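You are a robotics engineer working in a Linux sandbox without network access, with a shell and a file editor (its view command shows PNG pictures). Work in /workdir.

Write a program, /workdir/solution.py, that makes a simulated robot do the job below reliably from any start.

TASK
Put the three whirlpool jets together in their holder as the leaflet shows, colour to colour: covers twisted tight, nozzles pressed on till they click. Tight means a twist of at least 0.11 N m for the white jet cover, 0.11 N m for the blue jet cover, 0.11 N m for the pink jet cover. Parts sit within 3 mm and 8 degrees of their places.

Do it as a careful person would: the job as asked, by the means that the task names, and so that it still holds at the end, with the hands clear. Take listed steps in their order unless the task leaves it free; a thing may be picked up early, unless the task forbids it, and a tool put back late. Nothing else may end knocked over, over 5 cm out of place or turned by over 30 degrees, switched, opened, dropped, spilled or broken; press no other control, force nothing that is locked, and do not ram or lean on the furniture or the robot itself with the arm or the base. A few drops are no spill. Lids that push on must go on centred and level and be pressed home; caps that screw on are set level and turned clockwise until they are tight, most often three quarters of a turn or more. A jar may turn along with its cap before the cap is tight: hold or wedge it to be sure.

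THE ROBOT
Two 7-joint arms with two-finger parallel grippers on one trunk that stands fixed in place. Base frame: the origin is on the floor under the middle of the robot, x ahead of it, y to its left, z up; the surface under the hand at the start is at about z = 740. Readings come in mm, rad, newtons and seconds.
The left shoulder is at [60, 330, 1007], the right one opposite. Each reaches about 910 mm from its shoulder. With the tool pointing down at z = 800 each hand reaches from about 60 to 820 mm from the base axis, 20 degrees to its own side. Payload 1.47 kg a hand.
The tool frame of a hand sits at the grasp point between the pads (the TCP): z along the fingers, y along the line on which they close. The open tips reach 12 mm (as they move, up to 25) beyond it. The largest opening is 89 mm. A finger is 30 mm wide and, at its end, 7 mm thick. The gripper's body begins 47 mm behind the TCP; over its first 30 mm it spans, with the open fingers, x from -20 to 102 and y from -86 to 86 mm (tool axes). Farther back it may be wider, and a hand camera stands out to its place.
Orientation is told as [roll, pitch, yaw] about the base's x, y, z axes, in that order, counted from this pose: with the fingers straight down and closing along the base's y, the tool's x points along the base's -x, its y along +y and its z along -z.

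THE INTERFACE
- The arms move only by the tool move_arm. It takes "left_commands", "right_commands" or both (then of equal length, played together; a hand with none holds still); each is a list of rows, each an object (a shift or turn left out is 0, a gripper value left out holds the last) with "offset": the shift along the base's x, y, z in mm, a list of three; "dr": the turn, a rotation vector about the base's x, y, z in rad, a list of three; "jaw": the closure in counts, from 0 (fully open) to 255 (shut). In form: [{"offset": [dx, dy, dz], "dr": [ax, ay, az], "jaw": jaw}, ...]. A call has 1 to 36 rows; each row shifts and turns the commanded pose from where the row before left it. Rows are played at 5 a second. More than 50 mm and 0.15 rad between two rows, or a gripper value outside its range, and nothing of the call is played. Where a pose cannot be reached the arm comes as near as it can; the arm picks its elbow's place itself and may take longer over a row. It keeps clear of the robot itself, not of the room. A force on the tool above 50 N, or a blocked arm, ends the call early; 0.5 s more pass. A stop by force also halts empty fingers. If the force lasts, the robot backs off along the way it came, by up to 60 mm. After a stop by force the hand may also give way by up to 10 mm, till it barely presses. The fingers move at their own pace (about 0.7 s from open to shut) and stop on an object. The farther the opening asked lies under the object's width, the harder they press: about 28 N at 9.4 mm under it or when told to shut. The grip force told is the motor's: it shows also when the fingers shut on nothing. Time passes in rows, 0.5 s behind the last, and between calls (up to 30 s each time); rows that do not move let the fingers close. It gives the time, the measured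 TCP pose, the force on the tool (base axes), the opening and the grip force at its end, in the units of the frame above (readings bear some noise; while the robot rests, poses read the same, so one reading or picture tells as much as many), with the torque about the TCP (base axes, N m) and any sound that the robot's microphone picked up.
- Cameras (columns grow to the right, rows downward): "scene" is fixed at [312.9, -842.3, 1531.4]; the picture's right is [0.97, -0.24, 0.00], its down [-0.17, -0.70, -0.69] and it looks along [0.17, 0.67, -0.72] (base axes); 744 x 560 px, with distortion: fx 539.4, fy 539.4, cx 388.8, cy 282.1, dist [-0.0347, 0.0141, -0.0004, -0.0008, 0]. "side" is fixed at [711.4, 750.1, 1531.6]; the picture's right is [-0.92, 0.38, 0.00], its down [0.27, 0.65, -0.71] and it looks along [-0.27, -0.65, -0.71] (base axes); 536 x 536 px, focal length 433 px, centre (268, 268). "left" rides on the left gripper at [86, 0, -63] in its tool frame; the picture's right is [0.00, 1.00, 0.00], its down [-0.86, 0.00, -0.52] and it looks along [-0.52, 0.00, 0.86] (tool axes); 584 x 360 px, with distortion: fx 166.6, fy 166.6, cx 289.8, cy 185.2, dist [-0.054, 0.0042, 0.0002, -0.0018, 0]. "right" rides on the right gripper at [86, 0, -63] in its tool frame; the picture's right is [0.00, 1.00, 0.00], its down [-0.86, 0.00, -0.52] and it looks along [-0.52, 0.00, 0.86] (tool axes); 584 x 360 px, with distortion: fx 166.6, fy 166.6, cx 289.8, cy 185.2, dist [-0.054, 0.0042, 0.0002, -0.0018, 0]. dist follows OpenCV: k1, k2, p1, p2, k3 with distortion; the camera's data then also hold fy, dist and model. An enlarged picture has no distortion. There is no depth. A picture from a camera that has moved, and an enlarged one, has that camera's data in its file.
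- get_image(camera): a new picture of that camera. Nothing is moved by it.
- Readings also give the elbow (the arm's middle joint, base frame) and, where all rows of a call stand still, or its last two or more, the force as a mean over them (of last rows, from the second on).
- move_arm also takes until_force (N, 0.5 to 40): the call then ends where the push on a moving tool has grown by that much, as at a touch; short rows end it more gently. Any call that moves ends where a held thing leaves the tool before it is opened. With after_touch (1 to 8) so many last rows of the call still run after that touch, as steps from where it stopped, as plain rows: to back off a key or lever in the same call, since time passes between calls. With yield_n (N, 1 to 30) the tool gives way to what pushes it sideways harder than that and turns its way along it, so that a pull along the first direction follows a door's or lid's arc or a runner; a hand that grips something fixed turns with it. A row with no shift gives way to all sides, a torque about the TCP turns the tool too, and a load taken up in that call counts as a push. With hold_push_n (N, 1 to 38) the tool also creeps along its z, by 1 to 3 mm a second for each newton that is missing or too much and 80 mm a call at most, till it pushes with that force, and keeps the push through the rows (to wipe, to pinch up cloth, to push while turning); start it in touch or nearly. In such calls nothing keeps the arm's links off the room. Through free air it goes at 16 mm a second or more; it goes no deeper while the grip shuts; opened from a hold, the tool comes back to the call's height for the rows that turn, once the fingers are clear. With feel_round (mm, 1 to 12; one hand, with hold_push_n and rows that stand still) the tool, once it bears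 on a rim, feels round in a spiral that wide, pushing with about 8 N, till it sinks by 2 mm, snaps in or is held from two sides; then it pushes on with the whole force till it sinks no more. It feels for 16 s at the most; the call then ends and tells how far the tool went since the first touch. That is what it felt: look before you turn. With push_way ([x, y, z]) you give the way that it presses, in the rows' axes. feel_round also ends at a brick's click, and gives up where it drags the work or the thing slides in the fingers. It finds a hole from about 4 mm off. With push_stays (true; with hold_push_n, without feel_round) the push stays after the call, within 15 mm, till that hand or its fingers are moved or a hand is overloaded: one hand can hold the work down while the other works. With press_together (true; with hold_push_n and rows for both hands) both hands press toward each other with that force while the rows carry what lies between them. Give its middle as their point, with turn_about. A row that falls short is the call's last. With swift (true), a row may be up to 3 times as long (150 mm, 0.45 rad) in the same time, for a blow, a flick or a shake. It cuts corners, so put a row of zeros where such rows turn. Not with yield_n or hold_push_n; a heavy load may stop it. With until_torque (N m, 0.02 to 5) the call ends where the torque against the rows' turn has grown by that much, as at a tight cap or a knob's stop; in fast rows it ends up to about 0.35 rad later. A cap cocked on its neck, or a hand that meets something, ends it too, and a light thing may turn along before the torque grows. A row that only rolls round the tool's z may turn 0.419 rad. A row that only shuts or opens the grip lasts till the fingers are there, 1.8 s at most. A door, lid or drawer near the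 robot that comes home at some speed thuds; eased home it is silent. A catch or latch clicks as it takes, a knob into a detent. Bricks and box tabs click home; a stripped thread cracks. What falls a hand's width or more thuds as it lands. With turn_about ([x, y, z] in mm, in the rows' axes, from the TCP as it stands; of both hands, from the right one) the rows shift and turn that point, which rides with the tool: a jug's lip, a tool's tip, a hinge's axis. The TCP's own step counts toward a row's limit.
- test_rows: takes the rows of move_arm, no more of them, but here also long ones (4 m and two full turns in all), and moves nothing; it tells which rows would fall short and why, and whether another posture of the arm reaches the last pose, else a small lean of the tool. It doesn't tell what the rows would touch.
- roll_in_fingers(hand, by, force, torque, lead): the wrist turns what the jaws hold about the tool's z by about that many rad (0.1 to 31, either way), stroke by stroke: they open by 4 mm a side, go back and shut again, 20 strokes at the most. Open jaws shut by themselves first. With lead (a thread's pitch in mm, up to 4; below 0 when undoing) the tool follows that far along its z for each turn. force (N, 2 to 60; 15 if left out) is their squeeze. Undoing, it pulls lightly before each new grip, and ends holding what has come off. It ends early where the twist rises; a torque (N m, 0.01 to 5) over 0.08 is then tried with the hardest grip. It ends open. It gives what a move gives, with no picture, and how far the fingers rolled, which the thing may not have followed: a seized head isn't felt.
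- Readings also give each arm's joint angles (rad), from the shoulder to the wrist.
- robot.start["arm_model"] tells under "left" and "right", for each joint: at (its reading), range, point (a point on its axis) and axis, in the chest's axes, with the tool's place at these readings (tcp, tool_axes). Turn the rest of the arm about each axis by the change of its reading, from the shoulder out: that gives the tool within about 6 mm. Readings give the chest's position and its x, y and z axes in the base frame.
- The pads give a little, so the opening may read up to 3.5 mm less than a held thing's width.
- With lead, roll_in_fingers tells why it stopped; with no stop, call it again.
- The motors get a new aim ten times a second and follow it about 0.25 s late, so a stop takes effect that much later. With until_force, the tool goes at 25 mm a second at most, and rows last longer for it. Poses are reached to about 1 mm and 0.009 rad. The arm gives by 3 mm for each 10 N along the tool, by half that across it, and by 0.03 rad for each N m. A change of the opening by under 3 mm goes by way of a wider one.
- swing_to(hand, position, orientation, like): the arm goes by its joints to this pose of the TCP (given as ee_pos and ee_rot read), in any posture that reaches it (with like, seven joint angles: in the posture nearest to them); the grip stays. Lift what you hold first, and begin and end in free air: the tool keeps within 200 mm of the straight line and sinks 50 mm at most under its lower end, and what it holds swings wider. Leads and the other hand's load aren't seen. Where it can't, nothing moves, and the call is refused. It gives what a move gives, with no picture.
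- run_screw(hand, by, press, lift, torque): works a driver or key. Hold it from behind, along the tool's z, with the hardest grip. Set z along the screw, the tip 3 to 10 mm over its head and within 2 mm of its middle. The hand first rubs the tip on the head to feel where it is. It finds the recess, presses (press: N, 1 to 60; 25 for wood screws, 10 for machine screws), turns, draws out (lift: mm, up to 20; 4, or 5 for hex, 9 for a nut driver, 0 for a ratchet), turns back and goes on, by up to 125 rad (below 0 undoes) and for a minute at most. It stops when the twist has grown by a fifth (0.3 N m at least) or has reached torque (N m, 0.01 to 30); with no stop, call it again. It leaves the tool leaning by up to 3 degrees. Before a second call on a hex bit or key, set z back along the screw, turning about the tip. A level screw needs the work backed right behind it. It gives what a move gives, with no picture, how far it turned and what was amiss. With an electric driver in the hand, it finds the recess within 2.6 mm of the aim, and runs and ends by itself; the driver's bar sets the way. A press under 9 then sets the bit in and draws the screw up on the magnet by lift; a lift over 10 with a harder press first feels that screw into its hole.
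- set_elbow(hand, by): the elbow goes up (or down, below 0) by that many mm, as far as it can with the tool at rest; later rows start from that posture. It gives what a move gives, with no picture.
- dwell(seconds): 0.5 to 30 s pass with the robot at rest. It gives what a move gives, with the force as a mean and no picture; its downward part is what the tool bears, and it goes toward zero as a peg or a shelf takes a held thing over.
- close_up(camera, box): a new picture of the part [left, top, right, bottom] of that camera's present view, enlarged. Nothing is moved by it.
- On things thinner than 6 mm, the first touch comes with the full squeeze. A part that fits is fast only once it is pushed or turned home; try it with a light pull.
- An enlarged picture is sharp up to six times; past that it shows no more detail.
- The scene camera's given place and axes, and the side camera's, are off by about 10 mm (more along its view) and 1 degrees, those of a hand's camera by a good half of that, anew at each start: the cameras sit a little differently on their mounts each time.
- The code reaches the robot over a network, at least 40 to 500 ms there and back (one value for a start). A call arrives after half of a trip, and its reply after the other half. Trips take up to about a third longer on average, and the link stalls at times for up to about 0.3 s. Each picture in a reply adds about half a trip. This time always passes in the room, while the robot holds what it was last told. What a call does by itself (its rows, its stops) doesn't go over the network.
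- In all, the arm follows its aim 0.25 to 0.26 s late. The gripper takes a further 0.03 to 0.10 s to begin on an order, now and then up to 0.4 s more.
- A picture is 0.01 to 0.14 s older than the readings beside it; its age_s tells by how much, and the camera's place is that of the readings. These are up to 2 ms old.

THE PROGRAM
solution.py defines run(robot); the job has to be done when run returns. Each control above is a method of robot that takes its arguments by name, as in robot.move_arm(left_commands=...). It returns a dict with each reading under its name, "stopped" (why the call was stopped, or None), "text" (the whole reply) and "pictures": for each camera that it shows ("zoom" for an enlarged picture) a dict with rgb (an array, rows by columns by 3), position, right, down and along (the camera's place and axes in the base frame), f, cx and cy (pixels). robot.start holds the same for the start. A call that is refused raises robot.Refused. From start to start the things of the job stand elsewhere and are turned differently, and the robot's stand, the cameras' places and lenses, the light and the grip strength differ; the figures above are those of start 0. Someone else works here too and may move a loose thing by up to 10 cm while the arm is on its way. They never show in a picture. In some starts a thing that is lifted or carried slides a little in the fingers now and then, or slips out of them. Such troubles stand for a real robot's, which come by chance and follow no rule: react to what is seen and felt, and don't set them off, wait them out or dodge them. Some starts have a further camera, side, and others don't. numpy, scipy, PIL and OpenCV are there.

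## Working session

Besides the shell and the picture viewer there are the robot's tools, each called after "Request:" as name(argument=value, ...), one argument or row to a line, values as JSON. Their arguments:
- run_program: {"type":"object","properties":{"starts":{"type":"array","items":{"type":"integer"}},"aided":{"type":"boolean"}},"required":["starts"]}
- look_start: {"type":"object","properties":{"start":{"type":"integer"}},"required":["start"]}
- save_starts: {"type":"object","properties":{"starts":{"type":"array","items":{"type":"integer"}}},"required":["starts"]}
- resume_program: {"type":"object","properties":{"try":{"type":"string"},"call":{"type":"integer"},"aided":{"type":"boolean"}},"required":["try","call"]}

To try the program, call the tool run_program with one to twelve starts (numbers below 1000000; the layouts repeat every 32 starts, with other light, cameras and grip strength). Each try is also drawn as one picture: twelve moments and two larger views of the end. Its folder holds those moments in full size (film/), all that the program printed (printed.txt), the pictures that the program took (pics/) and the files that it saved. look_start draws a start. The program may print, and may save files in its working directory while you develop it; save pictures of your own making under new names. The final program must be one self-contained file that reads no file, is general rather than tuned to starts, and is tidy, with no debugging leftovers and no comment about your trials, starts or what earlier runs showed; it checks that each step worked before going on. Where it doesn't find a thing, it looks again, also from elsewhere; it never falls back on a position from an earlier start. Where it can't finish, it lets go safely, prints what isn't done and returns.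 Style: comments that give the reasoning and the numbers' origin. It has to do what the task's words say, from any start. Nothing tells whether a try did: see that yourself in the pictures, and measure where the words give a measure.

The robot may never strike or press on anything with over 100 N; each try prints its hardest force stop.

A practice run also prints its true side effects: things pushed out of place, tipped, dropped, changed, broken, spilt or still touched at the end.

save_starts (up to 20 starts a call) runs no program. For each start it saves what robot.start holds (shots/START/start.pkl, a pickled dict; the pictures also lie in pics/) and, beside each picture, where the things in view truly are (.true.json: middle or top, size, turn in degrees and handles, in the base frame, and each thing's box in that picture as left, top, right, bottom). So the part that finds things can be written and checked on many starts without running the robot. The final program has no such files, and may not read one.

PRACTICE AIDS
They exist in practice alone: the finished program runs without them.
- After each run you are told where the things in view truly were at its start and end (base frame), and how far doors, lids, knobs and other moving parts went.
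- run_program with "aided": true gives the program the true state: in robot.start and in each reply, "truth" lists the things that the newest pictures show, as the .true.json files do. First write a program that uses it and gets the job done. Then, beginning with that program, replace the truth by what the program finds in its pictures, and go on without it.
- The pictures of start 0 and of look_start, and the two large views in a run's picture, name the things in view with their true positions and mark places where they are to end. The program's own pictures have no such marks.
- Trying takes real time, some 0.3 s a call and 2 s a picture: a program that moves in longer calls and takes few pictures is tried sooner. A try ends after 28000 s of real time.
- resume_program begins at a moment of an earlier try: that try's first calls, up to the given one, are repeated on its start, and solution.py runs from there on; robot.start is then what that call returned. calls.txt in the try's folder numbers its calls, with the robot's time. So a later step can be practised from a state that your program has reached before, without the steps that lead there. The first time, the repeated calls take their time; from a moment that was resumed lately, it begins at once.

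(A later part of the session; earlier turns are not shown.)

```bash
cd /workdir; cat src/g_parts.py src/g_parts_fallen.py src/h_plan.py
```

```text
# Shares of an outline that lie on edges. Seen well, a part gives 0.7 or more in its true pose; the
# model of another part gives under 0.55, and the best of all poses on other things under 0.65.
FITS, FITS_WELL = 0.58, 0.66
# Seen from near, a lug or stud has a support of over 0.7; other edges in its place give under 0.6.
MARKS_SHOW = 0.65


def marks_support(view, shape, pose):
    """The support of a part's lug or studs, or None where too little of them is in view."""
    marks = shape.marks(pose.inverse().apply(view.camera.p))
    return view.support(pose, marks) if len(marks) and len(view.outline(pose, marks)[0]) >= 16 else None


def find_yaw(view, shape, pose):
    """Turn a part's pose about its axis till its lug or studs lie on edges. Gives None if they don't show."""
    trials = [Pose(pose.p, pose.R @ about_z(angle)) for angle in np.arange(0.0, shape.period, 0.025)]
    supports = [marks_support(view, shape, trial) or 0.0 for trial in trials]
    dbg('   yaw', shape.name, max(supports))  #DBG
    return trials[np.argmax(supports)] if max(supports) > MARKS_SHOW else None


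def locate(view, shape, guess, reach):
    """Fit a part of known height and tilt within reach of a guess. Gives the pose and the share that fits."""
    pose = slide_onto_edges(view, guess, shape.round_edges, reach, shape.height / 2)
    pose, share = refine([view], pose, shape.round_edges, SLIDE)
    if shape.marks and share > 0.5:
        turned = find_yaw(view, shape, pose)
        if turned:
            pose, _ = refine([view], turned, shape.edges, SLIDE + [[0, 0, 0, *(0.1 * pose.R[:, 2])]])
        elif marks_support(view, shape, pose) is not None:
            # They aren't where they were thought to be, nor anywhere else in view: so they are on the far side.
            pose = Pose(pose.p, pose.R @ about_z(heading(pose.p - view.camera.p) - pose.yaw))
    return pose, share


def ring_of(views, part, labels):
    """The ring whose label is nearest to the part's colour; None for a plain part."""
    if part.shape in PLAIN:
        return None
    # A small part fills the same place whichever way it lies, and is seen from above.
    skin = (Pose(part.foot) if part.shape in SMALL else part.pose).apply(arc(*part.shape.skin)[:, :3])
    colours, seen = map(np.concatenate, zip(*(view.colours_at(skin) for view in views)))
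    colour = np.median(hue(colours[seen] if seen.any() else colours), axis=0)
    return int(np.argmin(np.linalg.norm(labels - colour, axis=1)))


def identify(view, middle, radius, table, labels):
    """Which part, if any, is the patch of that middle and radius on the map?"""
    fits = []
    for shape in SHAPES:
        # A patch is wider than its part by what the part hides, or narrower where it is cut off.
        if 0.55 * radius < shape.radius < 1.7 * radius + 2:
            guess = Pose(at_height(view.on_plane(view.project(middle), table + shape.profile[-1][1] / 2), table))
            pose, share = locate(view, shape, guess, 0.4 * shape.radius + 6)
            fits.append((share, shape, pose))
    dbg('  ident', middle[:2], radius, [(f[1].name, round(f[0], 2)) for f in fits])  #DBG
    share, shape, pose = max(fits, key=lambda fit: fit[0], default=(0.0, None, None))
    if share < FITS:
        return None
    sure = share > FITS_WELL and view.shows(view.project(pose.apply(shape.hull()))).mean() > 0.85
    return Part(shape, pose, ring_of([view], Part(shape, pose), labels), bool(sure))


def cell(points):
    """Map indices of points."""
    index = np.round((np.asarray(points)[..., :2] - MAP[0, 0, :2]) / CELL).astype(int)
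    return tuple(np.clip(index[..., k], 0, MAP.shape[k] - 1) for k in (0, 1))


def cells_within(points):
    """The cells within the convex outline of these points."""
    inside = np.zeros(MAP.shape[:2], np.uint8)
    cv2.fillConvexPoly(inside, cv2.convexHull(np.column_stack(cell(points)[::-1]).astype(np.int32)), 1)
    return inside.view(bool)


def heap(heights, points):
    """Raise each cell to the highest point over it."""
    np.maximum.at(heights, cell(points), points[:, 2].astype(heights.dtype))


class Table:
    """What is known of the table: where it is bare, what stands on it and which parts lie on it."""

    def __init__(self):
        self.bare = np.zeros(MAP.shape[:2], bool)
        self.ground = np.full(MAP.shape[:2], TABLE, np.float32)
        self.loose, self.placed = [], []
        # Middles and radii of the patches that are no upright part.
        self.strange = []
        # Poses of the tool in which a grasp has failed.
        self.failed = []

    def scan(self, arm):
        """Take stock of what the arm's camera sees from where it is."""
        view = arm.look()
        if arm.table_hue is None:
            arm.table_hue, arm.label_hues = table_hue(view, arm.holder), hue(label_colours(view, arm.holder))
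        bare, seen = bare_table(view, arm.table_hue)
        self.bare |= bare
        self.loose = [part for part in self.loose if part.fallen or not bare[cell(part.middle)]]
        self.strange = [patch for patch in self.strange if not bare[cell(patch[0])]]
        for middle, radius in islands(bare, seen & (holder_distance(arm.holder, MAP) > 4)):
            steep = apart(middle, view.camera.p) < 1.4 * (view.camera.p[2] - TABLE)
            if steep and not any(part.sure and apart(middle, part.middle) < part.shape.radius + 14
                                 for part in self.loose):
                part = identify(arm.zoom(middle + 5 * UP, 1.4 * radius + 14), middle, radius,
                                arm.holder.p[2], arm.label_hues)
                if part:
                    self.add(part)
                if not (part and part.sure):
                    self.strange = [patch for patch in self.strange if apart(patch[0], middle) > 15]
                    self.strange.append((middle, radius))

    def add(self, part):
        dbg('FOUND', part.shape.name, part.ring, part.pose.p, np.degrees(part.pose.yaw), part.pose.tilt, part.sure)  #DBG
        self.loose = [other for other in self.loose if np.linalg.norm(other.middle - part.middle) > 12] + [part]
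        self.strange = [patch for patch in self.strange if apart(patch[0], part.middle) > part.shape.radius + 14]
        self.bare |= cells_within(part.pose.apply(part.shape.hull(12.0)))

    def forget(self, part):
        self.loose = [other for other in self.loose if other is not part]

    def map_ground(self, holder):
        """Heights of the holder and of the big things that hide the table behind it.

        Single pictures don't tell their height. The box is 90 high; the leaflet leans back by 35
        degrees, so it rises by 1.43 for each mm behind its foot. Each thing is taken as high as both.
        """
        things = ndimage.binary_opening(~self.bare & (holder_distance(holder, MAP) > 20), np.ones((11, 11)))
        numbers, _ = ndimage.label(things)
        things &= np.bincount(numbers.ravel())[numbers] * CELL ** 2 > 3500
        rows = np.arange(len(things))[:, None]
        behind = CELL * (rows - np.maximum.accumulate(np.where(things, 0, rows), axis=0))
        # What has no table in front of it is the floor beside the table.
        things &= np.maximum.accumulate(self.bare, axis=0)
        self.ground = np.where(things, TABLE + np.clip(1.43 * behind, 90, 300), TABLE).astype(np.float32)
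        self.ground[cells_within(holder.apply(box_corners(PLATE_X, (-PLATE_Y, PLATE_Y), (0,))))] = TABLE + PLATE_TOP
        ring = lathe(((RING_INNER + 0.5, RING_TOP), (RING_OUTER - 0.5, RING_TOP)), 1.3)
        for y in (-RING_PITCH, 0.0, RING_PITCH):
            heap(self.ground, holder.apply(ring + [0.0, y, 0.0]))

    def heights(self, margin, without=None):
        """The top of whatever stands within margin of each cell.

        The table counts as 2 lower than it is: a touch finds it in time. Things count as higher, by
        a third of the margin.
        """
        heights = self.ground.copy()
        for part in self.loose + self.placed:
            if part is not without:
                heap(heights, part.pose.apply(part.shape.surface))
        size = 2 * int(round(margin / CELL)) + 1
        heights = cv2.dilate(heights, cv2.getStructuringElement(cv2.MORPH_ELLIPSE, (size, size)))
        return np.where(heights > TABLE + 2, heights + margin / 3, TABLE - 2)


# ----------------------------------------------------------------------------------------------
# Finding a part that has fallen. It may lie in any way, also on the holder or on other parts,
# where its colour doesn't set it off. So all poses in which it could rest are tried against the
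# edges in pictures from several sides.
# ----------------------------------------------------------------------------------------------

WAYS = 8


def attitudes(shape):
    """The ways in which a part can lie, so close together that its rim differs by 6 from one to the next."""
    step = min(6.0 / shape.radius, 0.45)
    for tilt in np.linspace(0.0, shape.topples, int(np.ceil(shape.topples / step)) + 1):
        for way in np.linspace(0.0, 2 * np.pi, max(1, round(2 * np.pi * np.sin(tilt) / step)), endpoint=False):
            yield turn(level(way, tilt))


def resting(heights, shape, attitude, spots):
    """The origins of a part that is lowered in this attitude over each spot till it bears."""
    origins = spots * [1, 1, 0] - attitude[:, 2] * [1, 1, 0] * shape.height / 2
    points = shape.bearing_points @ attitude.T
    origins[:, 2] = np.max(heights[cell(origins[:, None] + points)] - points[:, 2], axis=1)
    return origins


def edge_maps(view, slack):
    """For each of eight directions, the support of the best edge within slack pixels of each pixel."""
    size = 2 * int(round(slack)) + 1
    maps = []
    for way in np.arange(WAYS) * np.pi / WAYS:
        strength = np.linalg.norm(view.slope_u * np.cos(way) + view.slope_v * np.sin(way), axis=2)
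        across = np.linalg.norm(view.slope_v * np.cos(way) - view.slope_u * np.sin(way), axis=2)
        strength = np.maximum(strength - across, 0) * (view.covered == 0)
        maps.append(cv2.dilate(strength / (strength + 6 * view.grain), np.ones((size, size))))
    return np.array(maps, np.float32)


def outline_support(view, maps, shape, attitude, origins):
    """How well the part's outline lies on edges, for each of these origins, which lie close together."""
    pose = Pose(np.median(origins, axis=0), attitude)
    edges = shape.round_edges(pose.inverse().apply(view.camera.p))[::3]
    along = view.project(pose.apply(edges[:, :3] + 0.05 * edges[:, 3:])) - view.project(pose.apply(edges[:, :3]))
    ways = np.round(np.arctan2(along[:, 0], -along[:, 1]) / np.pi * WAYS).astype(int) % WAYS
    pixels = np.round(view.project(origins[:, None] + edges[:, :3] @ attitude.T))
    columns, rows = (np.clip(pixels[..., k], 0, maps.shape[2 - k] - 1).astype(int) for k in (0, 1))
    return np.mean(maps[ways, rows, columns] * view.shows(pixels), axis=1)


def find_fallen(views, shape, centre, reach, heights):
    """The pose of a part within reach of the centre, and the share of its outline that fits."""
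    heights = np.maximum(heights, TABLE)
    step = CELL if shape.radius < 20 else 1.5 * CELL
    maps = [edge_maps(view, 0.6 * step / view.pixel_size(centre)) for view in views]
    guesses = []
    # The outline depends on where the part is seen from, so the area is searched in squares of 50.
    borders = np.linspace(-reach, reach, int(np.ceil(reach / 25.0)) + 1)
    for x, y, attitude in product(zip(borders, borders[1:]), zip(borders, borders[1:]), attitudes(shape)):
        origins = resting(heights, shape, attitude, centre + plan_grid(x, y, 0.0, step).reshape(-1, 3))
        support = sum(outline_support(view, layers, shape, attitude, origins) for view, layers in zip(views, maps))
        guesses.append((support.max(), Pose(origins[np.argmax(support)], attitude)))
    best, tried = (None, 0.0), []
    for support, guess in sorted(guesses, key=lambda guess: -guess[0]):
        middle = Part(shape, guess).middle
        if sum(apart(middle, other) < shape.radius for other in tried) < 4 and len(tried) < 24:
            tried.append(middle)
            tipping = [[0, 0, 0, *(0.2 * guess.R[:, k])] for k in (0, 1)]
            pose, share = refine(views, guess, shape.round_edges, SLIDE + RISE + tipping, (8.0, 5.0, 3.0, 2.0, 2.0))
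            # What sinks into the things that are known, or floats over them, is one of those or an illusion.
            lift = pose.p[2] - resting(heights, shape, pose.R, Part(shape, pose).middle[None])[0, 2]
            dbg('  fallen', support / len(views), Part(shape, pose).middle, pose.tilt, share, lift)  #DBG
            if -3.5 < lift < 8.0 and share > best[1]:
                best = pose, share
    return best


# ----------------------------------------------------------------------------------------------
# Planning: which hand takes a part, how, and where it goes
# ----------------------------------------------------------------------------------------------

# The fingers come down this much wider than the part.
PLAY = 14.0
# Margin to other things, play and cost of a grasp, from roomy to just possible.
ROOM = ((9.0, PLAY, 0.0), (3.0, PLAY, 2.0), (0.0, PLAY / 2, 14.0))
# Far parts are reached with a leaning hand. Leaning toward the camera's side soon brings that down to the table.
LEANS = (0.0, -0.2, 0.2, -0.33, 0.33, -0.45, -0.55, -0.65, -0.8)
# A cover comes tight half a turn after it is set on, and the thread draws it down by 2.6 meanwhile.
COVER_TURN, COVER_SEAT, COVER_DRAW = np.pi, 20.4, 2.6


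@dataclass(frozen=True)
class Seat:
    """A part's place in the finished jet."""
    shape: Shape
    ring: int
    stud: int = 0

    def on_base(self):
        """Its pose in the frame of what carries it: a nozzle on the cover, the others on the housing."""
        if self.shape is NOZZLE:
            return Pose(np.array([self.stud * STUD_CIRCLE, 0.0, COVER_TOP]))
        z = {HOUSING: 0.0, BUSH: HOUSING_FLOOR, IMPELLER: HOUSING_FLOOR + BUSH.height, COVER: COVER_SEAT}[self.shape]
        # The leaflet's view from above has the lugs toward the labels and the studs along the row.
        return Pose(z * UP, about_z(-np.pi / 2 if self.shape is COVER else 0.0))

    @property
    def base(self):
        return Seat(COVER if self.shape is NOZZLE else HOUSING, self.ring)

    def pose(self, holder):
        if self.shape is HOUSING:
            return holder @ Pose(np.array([0.0, (self.ring - 1) * RING_PITCH, PLATE_TOP]), about_z(np.pi))
        return self.base.pose(holder) @ self.on_base()

    @property
    def entry(self):
        """How far above its seat the part first meets the ring, pin, rim or stud."""
        if self.shape in (BUSH, IMPELLER):
            return HOUSING.height - self.on_base().p[2]
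        return {HOUSING: RING_TOP - PLATE_TOP, COVER: RIM_TOP - COVER_SEAT, NOZZLE: STUD_TOP - COVER_TOP}[self.shape]

    @property
    def kind(self):
        return self.shape, None if self.shape in PLAIN else self.ring

    def takes(self, part):
        return (part.shape, part.ring) == self.kind


@dataclass
class Grasp:
    arm: Arm
    part: Part
    pose: Pose
    gap: float
    cost: float


@lru_cache(maxsize=None)
def hand_points(gap):
    """Points all through the hand; the body, the camera and the wrist with 6 mm to spare."""
    blocks = [(corners, 7.0) for corners in hand_hulls(gap)[1:]]
    blocks += [(box_corners((-44, 36), (-62, 62), (-75, -41)), 14.0),
               (box_corners((36, 110), (-54, 54), (-95, -41)), 14.0),
               (box_corners((-52, 52), (-52, 52), (-250, -75)), 25.0)]
    points = []
    for corners, spacing in blocks:
        block = corners.reshape(2, 2, 2, 3)
        for axis in range(3):
            ends = np.take(block, 0, axis), np.take(block, 1, axis)
            count = int(np.linalg.norm(ends[1] - ends[0], axis=-1).max() / spacing) + 2
            block = np.linspace(*ends, count, axis=axis)
        points.append(block.reshape(-1, 3))
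    return np.vstack(points)


def clearance(heights, pose, points):
    points = pose.apply(points)
    return float(np.min(points[:, 2] - heights[cell(points)]))


def strain(arm, pose):
    """A cost for poses near the ends of the arm's reach, where it is least sure."""
    return max(0.0, abs(arm.stretch(pose) - 390.0) - 180.0) / 40.0


def grip_pose(shape, yaw, lean, inset=None):
    """The tool's pose on a part that stands at the origin, with the fingers' lowest corner at the height of its tips.

    inset is the part's place along the pads' width.
    """
    axes = tool_axes(yaw, lean)
    if inset is None:
        # A leaning hand holds a part near that corner, which leaves it the most of the pads. A nozzle
        # is always held off the middle, so that the fingers pass the cover's knob 4 mm farther out.
        inset = 9.0 * np.sign(lean) if lean else -4.0 * (shape is NOZZLE)
    height = shape.tips + FINGER_HALF * abs(np.sin(lean)) - inset * np.sin(lean)
    return Pose(height * UP - axes @ [inset, 0.0, tip_depth(shape.grip)], axes)


def grip_yaws(shape):
    """Yaws of the hand against a part's own."""
    # A cover is held on the flats between the knob's twelve lobes, with the studs beside the fingers, one in view.
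    return np.radians([15, 45, 135, 165, 195, 225, 315, 345] if shape is COVER else np.arange(0, 360, 15))


def righting(shape, held):
    """The lean of the hand that brings a held part nearest to upright.

    Gives that lean, the part as it then hangs with the tool at the origin and at no yaw, and how far
    the fingers then reach below it.
    """
    leans = np.linspace(*LEAN_RANGE, 124)
    lean = leans[np.argmax(-np.sin(leans) * held.R[0, 2] - np.cos(leans) * held.R[2, 2])]
    hanging = Part(shape, Pose(np.zeros(3), tool_axes(0.0, lean)) @ held)
    return lean, hanging, max(0.0, hanging.foot[2] + tip_depth(shape.grip) * np.cos(lean) + FINGER_HALF * abs(np.sin(lean)))


def upright_grips(part):
    """Poses of the tool that hold a standing part, each with a cost."""
    for lean, yaw in product(LEANS, part.pose.yaw + grip_yaws(part.shape)):
        yield grip_pose(part.shape, yaw, lean).shifted(part.pose.p), 7.0 * abs(lean)


def fallen_grips(part):
    """Poses of the tool that hold a fallen part, each with a cost.

    The fingers close level and across the part's axis, so that a change of lean can right it. A
    nozzle is about as high as wide, so it can be got out of a corner in any other way as well.
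    """
    shape, axis, foot = part.shape, part.pose.R[:, 2], part.foot
    # The cover's studs may be anywhere, so the fingers stay over them. Other parts can be held higher than usual.
    lifts = [STUD_TOP + 2.0 - shape.tips] if shape is COVER else np.array([0.0, 0.2, 0.4]) * (shape.height - shape.tips)
    insets = (-9.0, -4.0, 0.0, 4.0, 9.0) if shape in SMALL else (None,)
    for yaw in heading(axis) + np.radians(np.arange(0, 360, 15)):
        closing = level(yaw + np.pi / 2)
        askew = abs(closing @ axis)
        if askew > 0.2 and shape is not NOZZLE:
            continue
        if shape in SMALL:
            stance = Pose(foot)
        else:
            anchor, tilted = (shape.tips + 6.0) * UP, turn(closing * np.arctan2(axis @ level(yaw), axis[2]))
            stance = Pose(part.pose.apply(anchor) - tilted @ anchor, tilted)
        for lean, inset, lift in product(LEANS, insets, lifts):
            pose = stance @ grip_pose(shape, yaw, lean, inset).shifted(lift * UP)
            held = pose.inverse() @ part.pose
            # How far the pads reach onto the straight stretch that they squeeze.
            straight = (0.0, shape.profile[1][1] if shape in SMALL else shape.height)
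            overlap = tip_depth(shape.grip) - held.apply(np.outer(straight, UP))[:, 2].min()
            if overlap > 2.0:
                _, hanging, fall = righting(shape, held)
                yield pose, (4.0 * abs(lean) + 6.0 * (hanging.pose.tilt + askew) + 0.5 * fall + 0.2 * lift
                             + 0.1 * abs(inset or 0.0) + 0.7 * max(0.0, 8.0 - overlap))


def look_pose(tool, shape):
    """Set back from a seat, so that the camera sees it past the fingers and their load."""
    return tool.shifted(level(heading(tool.R[:, 0]), -max(45.0, shape.radius + 28.0)) + 40.0 * UP)


def seating(arm, held, seat, winding):
    """The best pose of the tool for setting a held part on its seat, as (cost, pose), or None."""
    target = seat.pose(arm.holder)
    tool = target @ held.inverse()
    # The fingers have to stand upright to fit into the housing and past the knob.
    if tool.R[2, 2] > -np.cos(0.15):
        return None
    if seat.shape is HOUSING:
        # The camera has to see the lug.
        spins = [0.0] if abs(held.R[1, 0]) < 0.75 and held.R[0, 0] > 0 else []
    elif seat.shape is COVER:
        spins = [0.0, np.pi]
    elif seat.shape is NOZZLE:
        # The camera on the outer side, where the knob hides nothing.
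        spins = [heading(seat.stud * target.R[:, 0]) - heading(tool.R[:, 0])]
    else:
        spins = np.radians(np.arange(0, 360, 20))
    options = []
    for spin in spins:
        tool = target @ Pose(np.zeros(3), about_z(spin)) @ held.inverse()
        # Clockwise unwinds the left wrist and winds the right one.
        after = arm.wound(tool) - arm.side * (COVER_TURN + 0.45) * (seat.shape is COVER)
        look = look_pose(tool, seat.shape)
        if arm.reaches(tool) and arm.reaches(look) and 0.15 < after < 6.0 and abs(arm.wound(look) - arm.wound(tool)) < 1:
            options.append((0.3 * abs(arm.wound(tool) - winding) + strain(arm, tool) + 0.5 * strain(arm, look), tool))
    return min(options, key=lambda option: option[0], default=None)


def best_grasp(table, arms, active, parts, seat):
    """The cheapest grasp of one of the parts, or None."""
    best = None
    for part in parts:
        fits = [(table.heights(margin, without=part), part.shape.grip + play, cost) for margin, play, cost in ROOM]
        for (pose, cost), arm in product(fallen_grips(part) if part.fallen else upright_grips(part), arms):
            cost += (strain(arm, pose) + 0.45 * abs(arm.wound(pose) - arm.winding) + 0.5 * (arm is not active)
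                     + apart(part.middle, seat.pose(arm.holder).p) / 400.0)
            if (best and cost > best.cost) or not (arm.reaches(pose) and arm.reaches(pose.shifted(50.0 * UP))):
                continue
            gap, tightness = next(((gap, extra) for heights, gap, extra in fits
                                   if clearance(heights, pose, hand_points(gap)) >= 0), (None, None))
            if gap is None:
                continue
            # A part that can't go straight to its seat has to be set down on the way.
            seated = not part.fallen and seating(arm, pose.inverse() @ part.pose, seat, arm.wound(pose))
            cost += tightness + (seated[0] if seated else 10.0) + 4.0 * sum(
                apart(pose.p, other.p) < 10 and angle_between(pose, other) < 0.4 for other in table.failed)
            if best is None or cost < best.cost:
                best = Grasp(arm, part, pose, gap, cost)
    return best


def resting_place(table, arms, arm, seat):
    """A pose of the tool that sets its load on free table, from where a hand can take it straight to the seat."""
    shape = arm.load.shape
    lean, hanging, fall = righting(shape, arm.load.pose)
    foot = hanging.foot - fall * UP
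    grips = [(other, grip_pose(shape, yaw, 0.0)) for other in arms for yaw in grip_yaws(shape)]
    grips = [(other, grip) for other, grip in grips if seating(other, grip.inverse(), seat, 0.0)]
    heights = table.heights(4.0)
    room = CELL * cv2.distanceTransform((table.bare & (heights < TABLE)).astype(np.uint8), cv2.DIST_L2, 5)
    spots, room = MAP[::8, ::8].reshape(-1, 3), room[::8, ::8].ravel() - shape.radius
    here, goal = arm.pose, seat.pose(arm.holder).p
    costs = (np.linalg.norm((spots - here.p)[:, :2], axis=1) + np.linalg.norm((spots - goal)[:, :2], axis=1)
             + 8.0 * np.maximum(0, 45.0 - room))
    points = hand_points(shape.grip + PLAY)

    def is_easy(other, tool):
        """With some margin, since the part won't stand exactly as planned."""
        return (other.reaches(tool) and other.reaches(tool.shifted([0.0, -15.0 * other.side, 50.0]))
                and strain(other, tool) < 0.6 and 0.4 < other.wound(tool) < 5.7
                and clearance(heights, tool.shifted(2.0 * UP), points) > 0)

    for k in sorted(np.flatnonzero(room > 14.0), key=costs.__getitem__):
        spot = at_height(spots[k], arm.holder.p[2])
        if not any(other.reaches(Pose(spot, tool_axes(other.bearing(spot) + np.pi))) for other, _ in grips):
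            continue
        for spin in sorted(np.arange(-3.0, 3.1, 0.5), key=abs):
            yaw = yaw_and_tipping(here.R)[0] + arm.bearing(spot) - arm.bearing(here.p) + spin
            tool = Pose(spot - about_z(yaw) @ foot, tool_axes(yaw, lean))
            rest = Pose(spot, about_z(yaw + hanging.pose.yaw))
            if is_easy(arm, tool) and any(is_easy(other, rest @ grip) for other, grip in grips):
                return tool
    raise Trouble('there is no free place to set the part down')
```

```bash
cd /workdir; cat src/i_job.py
```

```text
# ----------------------------------------------------------------------------------------------
# The hands: moving about, looking, taking hold and letting go
# ----------------------------------------------------------------------------------------------

# A touch: well above the force readings' noise of 1 N, and gentle on the parts.
TOUCH = 8.0
# The last look at a part is taken with the fingertips this high, just over the highest parts.
HOVER = 42.0


def upright(pose, z):
    return Pose(at_height(pose.p, z), about_z(pose.yaw))


class Hands:
    def __init__(self, robot):
        self.link = Link(robot)
        self.arms = self.link.arms
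        self.table = Table()
        self.arm = self.arms[0]     # the arm at work; the other one rests

    def safe_height(self, start, goal, gap=None):
        """The TCP's height that leaves 8 mm over everything within 12 mm of the hand and its load on this way."""
        arm = self.arm
        points = hand_points(round(arm.gap if gap is None else gap))
        if arm.load:
            points = np.vstack([points, arm.load.pose.apply(arm.load.shape.hull())])
        heights = self.table.heights(12.0)
        flat = arm.path(*(Pose(at_height(end.p, 0.0), end.R) for end in (start, goal)), arm.wound(start), 12.0)
        return min(8.0 - min(clearance(heights, pose, points) for pose in flat), TABLE + 260.0)

    def clear_of_things(self, pose, gap):
        """The pose, raised as far as need be."""
        return Pose(at_height(pose.p, max(pose.p[2], self.safe_height(pose, pose, gap))), pose.R)

    def cross(self, goal, gap=None):
        """Up, across and down to a pose. A load is kept low, so that it has no long fall if it slips out."""
        arm = self.arm
        z = self.safe_height(arm.aim, goal, gap)
        raised, over = (Pose(at_height(end.p, max(end.p[2], z)), end.R) for end in (arm.aim, goal))
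        pace = CARRY if arm.load else FAST
        if raised.p[2] > arm.aim.p[2] + 1:
            arm.go(raised, step=pace / 2)
        arm.go(over, goal, step=(pace, pace / 2), gap=gap)
        self.check_hold()

    def mend_posture(self):
        """Bring the elbow back up. Tells whether the hand was moved for that.

        The elbow drifts sideways as the hand turns. From 0.7 rad on, the shoulder can flip over as
        the hand moves in or out, and then runs into its stop.
        """
        arm = self.arm
        if arm.swivel > 1.3:
            open_air = np.array([450.0, arm.side * 280.0, TABLE + 240.0])
            self.cross(Pose(open_air, tool_axes(arm.bearing(open_air) + arm.side * np.clip(arm.winding, 1.0, 5.0))))
        elif arm.swivel > 0.6 and not arm.load:
            raised = self.clear_of_things(arm.aim.shifted(-50.0 * UP), None).shifted(50.0 * UP)
            if not arm.reaches(raised):
                return False
            arm.go(raised)
        else:
            return False
        arm.raise_elbow()
        return True

    def travel(self, goal, gap=None):
        self.mend_posture()
        self.cross(goal, gap)
        if self.mend_posture():
            self.cross(goal)

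    def rest(self, arm):
        """Beside its shoulder and 220 over the table a hand is out of the other one's way."""
        pose = Pose(np.array([340.0, arm.side * 430.0, TABLE + 220.0]), tool_axes(arm.side * 0.8))
        if not arm.is_at(pose):
            self.arm = arm
            self.travel(pose, FULL_GAP)

    def use(self, arm):
        for other in self.arms:
            if other is not arm:
                self.rest(other)
        self.arm = arm

    def hover(self, point, lean=0.0):
        """Bring the open hand to a point, or as near to it as the arm gets, with the camera looking outward."""
        arm = self.arm
        point = np.array([point[0], arm.side * max(arm.side * point[1], 10.0 - OTHER_SIDE), point[2]])
        pose = Pose(point, tool_axes(arm.bearing(point) + arm.side * 0.35, lean))
        for _ in range(60):
            if arm.reaches(pose):
                return self.travel(self.clear_of_things(pose, FULL_GAP), FULL_GAP)
            pose = pose.shifted(level(arm.bearing(point), -10.0 if arm.stretch(pose) > 400 else 10.0))
        raise Trouble(f'the {arm.name} hand cannot get over the place')

    def scan_from(self, point, lean=0.0):
        self.hover(point, lean)
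        self.table.scan(self.arm)

    def survey(self, arm, shift=0.0):
        """Scan the arm's half of the table. A picture reaches from 160 before the hand to 290 past it."""
        self.use(arm)
        for x, y, lean in ((540, 140, 0.0), (370, 140, 0.0), (370, 420, 0.0), (540, 420, 0.0),
                           (720, 420, 0.25), (700, 140, 0.25)):
            self.scan_from(np.array([x + shift, arm.holder.p[1] + arm.side * (y + shift), TABLE + 205.0]), lean)

    def see(self, part, reach):
        """A new look at a part of known place. Gives it as seen, or None if it isn't within reach of there."""
        shape = part.shape
        view = self.arm.zoom(part.middle, 1.2 * shape.radius + reach + 3)
        for other in self.table.placed:
            if other.shape is NOZZLE and apart(other.middle, part.middle) > 10:
                view.cover(other.pose.apply(NOZZLE.hull(1.0)))
        pose, share = locate(view, shape, part.pose, reach)
        dbg('SEE', shape.name, share, 'moved', pose.p - part.pose.p, 'yaw', np.degrees(wrap(pose.yaw - part.pose.yaw, shape.period or 7)), 'ring', part.ring, ring_of([view], Part(shape, pose), self.arm.label_hues))  #DBG
        if share < FITS:
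            return None
        return Part(shape, pose, ring_of([view], Part(shape, pose), self.arm.label_hues), share > FITS_WELL)

    def hunt(self, shape, centre, reach):
        """Look from three sides for parts of this shape that lie in any way within reach of a place, and note them."""
        self.use(min(self.arms, key=lambda arm: apart(arm.shoulder, centre) - 100.0 * (arm is self.arm)))
        arm, centre, views = self.arm, at_height(centre, TABLE + 15.0), []
        # The camera rides 86 behind the hand, so these places put it round the centre, 190 over the table.
        for ahead, aside in ((-10.0, 0.0), (55.0, 55.0), (55.0, -55.0)):
            self.hover(centre + about_z(arm.bearing(centre)) @ [ahead, aside, 100.0])
            views.append(arm.zoom(centre, reach + shape.radius + 5.0))
        found = []
        for _ in range(3):
            pose, share = find_fallen(views, shape, centre, reach, self.table.heights(0.0))
            dbg('HUNT', shape.name, centre, reach, share)  #DBG
            if share < FITS_WELL:
                break
            part = Part(shape, pose, fallen=True)
            part.ring = ring_of(views, part, arm.label_hues)
            self.table.add(part)
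            found.append(part)
        return found

    def grip(self, grasp):
        """Come down round a part, close on it and lift it off."""
        arm, part, shape = grasp.arm, grasp.part, grasp.part.shape
        self.table.forget(part)
        arm.go(Pose(at_height(grasp.pose.p, arm.aim.p[2]), grasp.pose.R), step=5.0, gap=grasp.gap)
        if grasp.gap < shape.grip + PLAY:
            arm.settle()
        touched = arm.lower(grasp.pose.p[2] + 9.0, TOUCH, step=4.5)
        if not touched:
            arm.settle(1.0)
            touched = arm.lower(grasp.pose.p[2], TOUCH)
        if touched and arm.pose.p[2] > grasp.pose.p[2] + 2.0:
            raise Trouble(f'the fingers met something on their way down to the {shape.name}')
        if touched:
            arm.move(arm.aim.shifted(1.5 * UP))
        held = arm.pose.inverse() @ part.pose
        arm.set_gap(0.0)
        dbg('HELD', held.p, 'gap', arm.gap)  #DBG
        if not is_about(arm.gap, shape.grip):
            raise Trouble(f'the fingers closed to {arm.gap:.0f} mm, which is not the {shape.name}')
        # Closing brings the part to the middle between the fingers.
        middle = Part(shape, held).middle if part.fallen else held.p
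        arm.load, arm.width = Part(shape, held.shifted([0.0, -middle[1], 0.0]), part.ring, fallen=part.fallen), arm.gap
        arm.go(arm.aim.shifted(9.0 * UP), step=3.0)

    def check_hold(self):
        arm = self.arm
        if arm.load and not is_about(arm.gap, arm.width):
            raise Trouble(f'the {arm.load.shape.name} has slipped (the gap is now {arm.gap:.0f} mm)')

    def measure_load(self):
        """See how the part sits in the fingers; it may have slid along the pads or rocked between them."""
        arm, shape = self.arm, self.arm.load.shape
        self.check_hold()
        guess = arm.pose @ arm.load.pose
        view = arm.zoom(Part(shape, guess).middle, 1.2 * shape.radius + 10, with_load=True)
        x, y, z = arm.pose.R.T
        none = np.zeros(3)
        flat = [[*(3 * x), *none], [*y, *none]] + ([[*none, *(0.1 * guess.R[:, 2])]] if shape.marks else [])
        pose = slide_onto_edges(view, guess, shape.round_edges, 3.0, shape.height / 2)
        if shape is HOUSING:
            # It can turn about its pin between the pads.
            pose = find_yaw(view, shape, pose) or pose
        pose, share = refine([view], pose, shape.edges, flat, (8.0, 4.0, 2.0))
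        dbg('LOAD', shape.name, share, (arm.pose.inverse() @ pose).p - arm.load.pose.p, rotvec(pose.R @ guess.R.T) @ arm.pose.R)  #DBG
        # One picture tells a part's distance only to 1 mm, so its height is kept unless it has clearly moved.
        if share < 0.7 or np.linalg.norm(pose.p - guess.p) > 2.0:
            fits = []
            for rock in (0.0, 0.15, -0.15, 0.3, -0.3, 0.5, -0.5):
                trial = Pose(arm.pose.p + 20 * z, turn(rock * y)) @ guess.shifted(-arm.pose.p - 20 * z)
                trial = slide_onto_edges(view, trial, shape.round_edges, 12.0, shape.height / 2)
                fits.append(refine([view], trial, shape.edges, flat + [[*(5 * z), *none], [*none, *(0.2 * y)]],
                                   (12.0, 6.0, 3.0, 2.0)))
            free, free_share = max(fits, key=lambda fit: fit[1])
            dbg('FREE', shape.name, free_share, (arm.pose.inverse() @ free).p - arm.load.pose.p, rotvec(free.R @ guess.R.T) @ arm.pose.R)  #DBG
            if free_share > share + 0.05:
                pose, share = free, free_share
        if share < 0.5:
            raise Trouble(f'the {shape.name} has shifted in the fingers')
        arm.load.pose = arm.pose.inverse() @ pose

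    def let_go(self, rise):
        """Open a little, so that the fingers touch nothing else, and lift them straight off the part."""
        arm = self.arm
        arm.set_gap(arm.gap + 10.0)
        arm.load = None
        arm.go(arm.aim.shifted(12.0 * UP), arm.aim.shifted(rise * UP), step=(4.0, 10.0))

    def put_down(self, seat):
        """Set the load on the table, as upright as the hand can lean. Tells whether its place is then known."""
        arm, load = self.arm, self.arm.load
        tool = resting_place(self.table, self.arms, arm, seat)
        dbg('REST', (tool @ load.pose).p, 'lean/tilt/fall', righting(load.shape, load.pose)[0], (tool @ load.pose).tilt, righting(load.shape, load.pose)[2])  #DBG
        self.travel(tool.shifted((25.0 if load.fallen else 14.0) * UP))
        arm.lower(tool.p[2] - 4.0, TOUCH / 2)
        self.check_hold()
        pose = arm.pose @ load.pose
        dbg('SET', pose.p, arm.pose.p[2] - tool.p[2])  #DBG
        if arm.pose.p[2] > tool.p[2] + 6.0 and not load.fallen:
            self.table.bare &= ~cells_within(pose.apply(load.shape.hull()))
            raise Trouble(f'the {load.shape.name} touched before it was down on the table')
        self.let_go(HOVER - load.shape.tips)
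        if pose.tilt < 0.15:
            self.table.add(Part(load.shape, upright(pose, arm.holder.p[2]), load.ring))
        return pose.tilt < 0.15

    def back_off(self):
        """After a step that failed: find out whether the hand still holds its part, and lift it clear."""
        arm = self.arm
        if arm.load:
            arm.set_gap(0.0)
            # Empty fingers close to under 1 mm; the thinnest thing that is held, the pin, is 5 thick.
            arm.load.fallen, arm.width = True, arm.gap
            if arm.gap < 2.5:
                arm.load = None
        if not arm.load:
            arm.set_gap(arm.gap + 10.0)
        arm.move(arm.aim.shifted(10.0 * UP), arm.aim.shifted(45.0 * UP), step=(3.0, 10.0))


def is_about(gap, width):
    """The pads give, so the gap may read up to 3.5 less than a part's width."""
    return -3.5 < gap - width < 2.5
```

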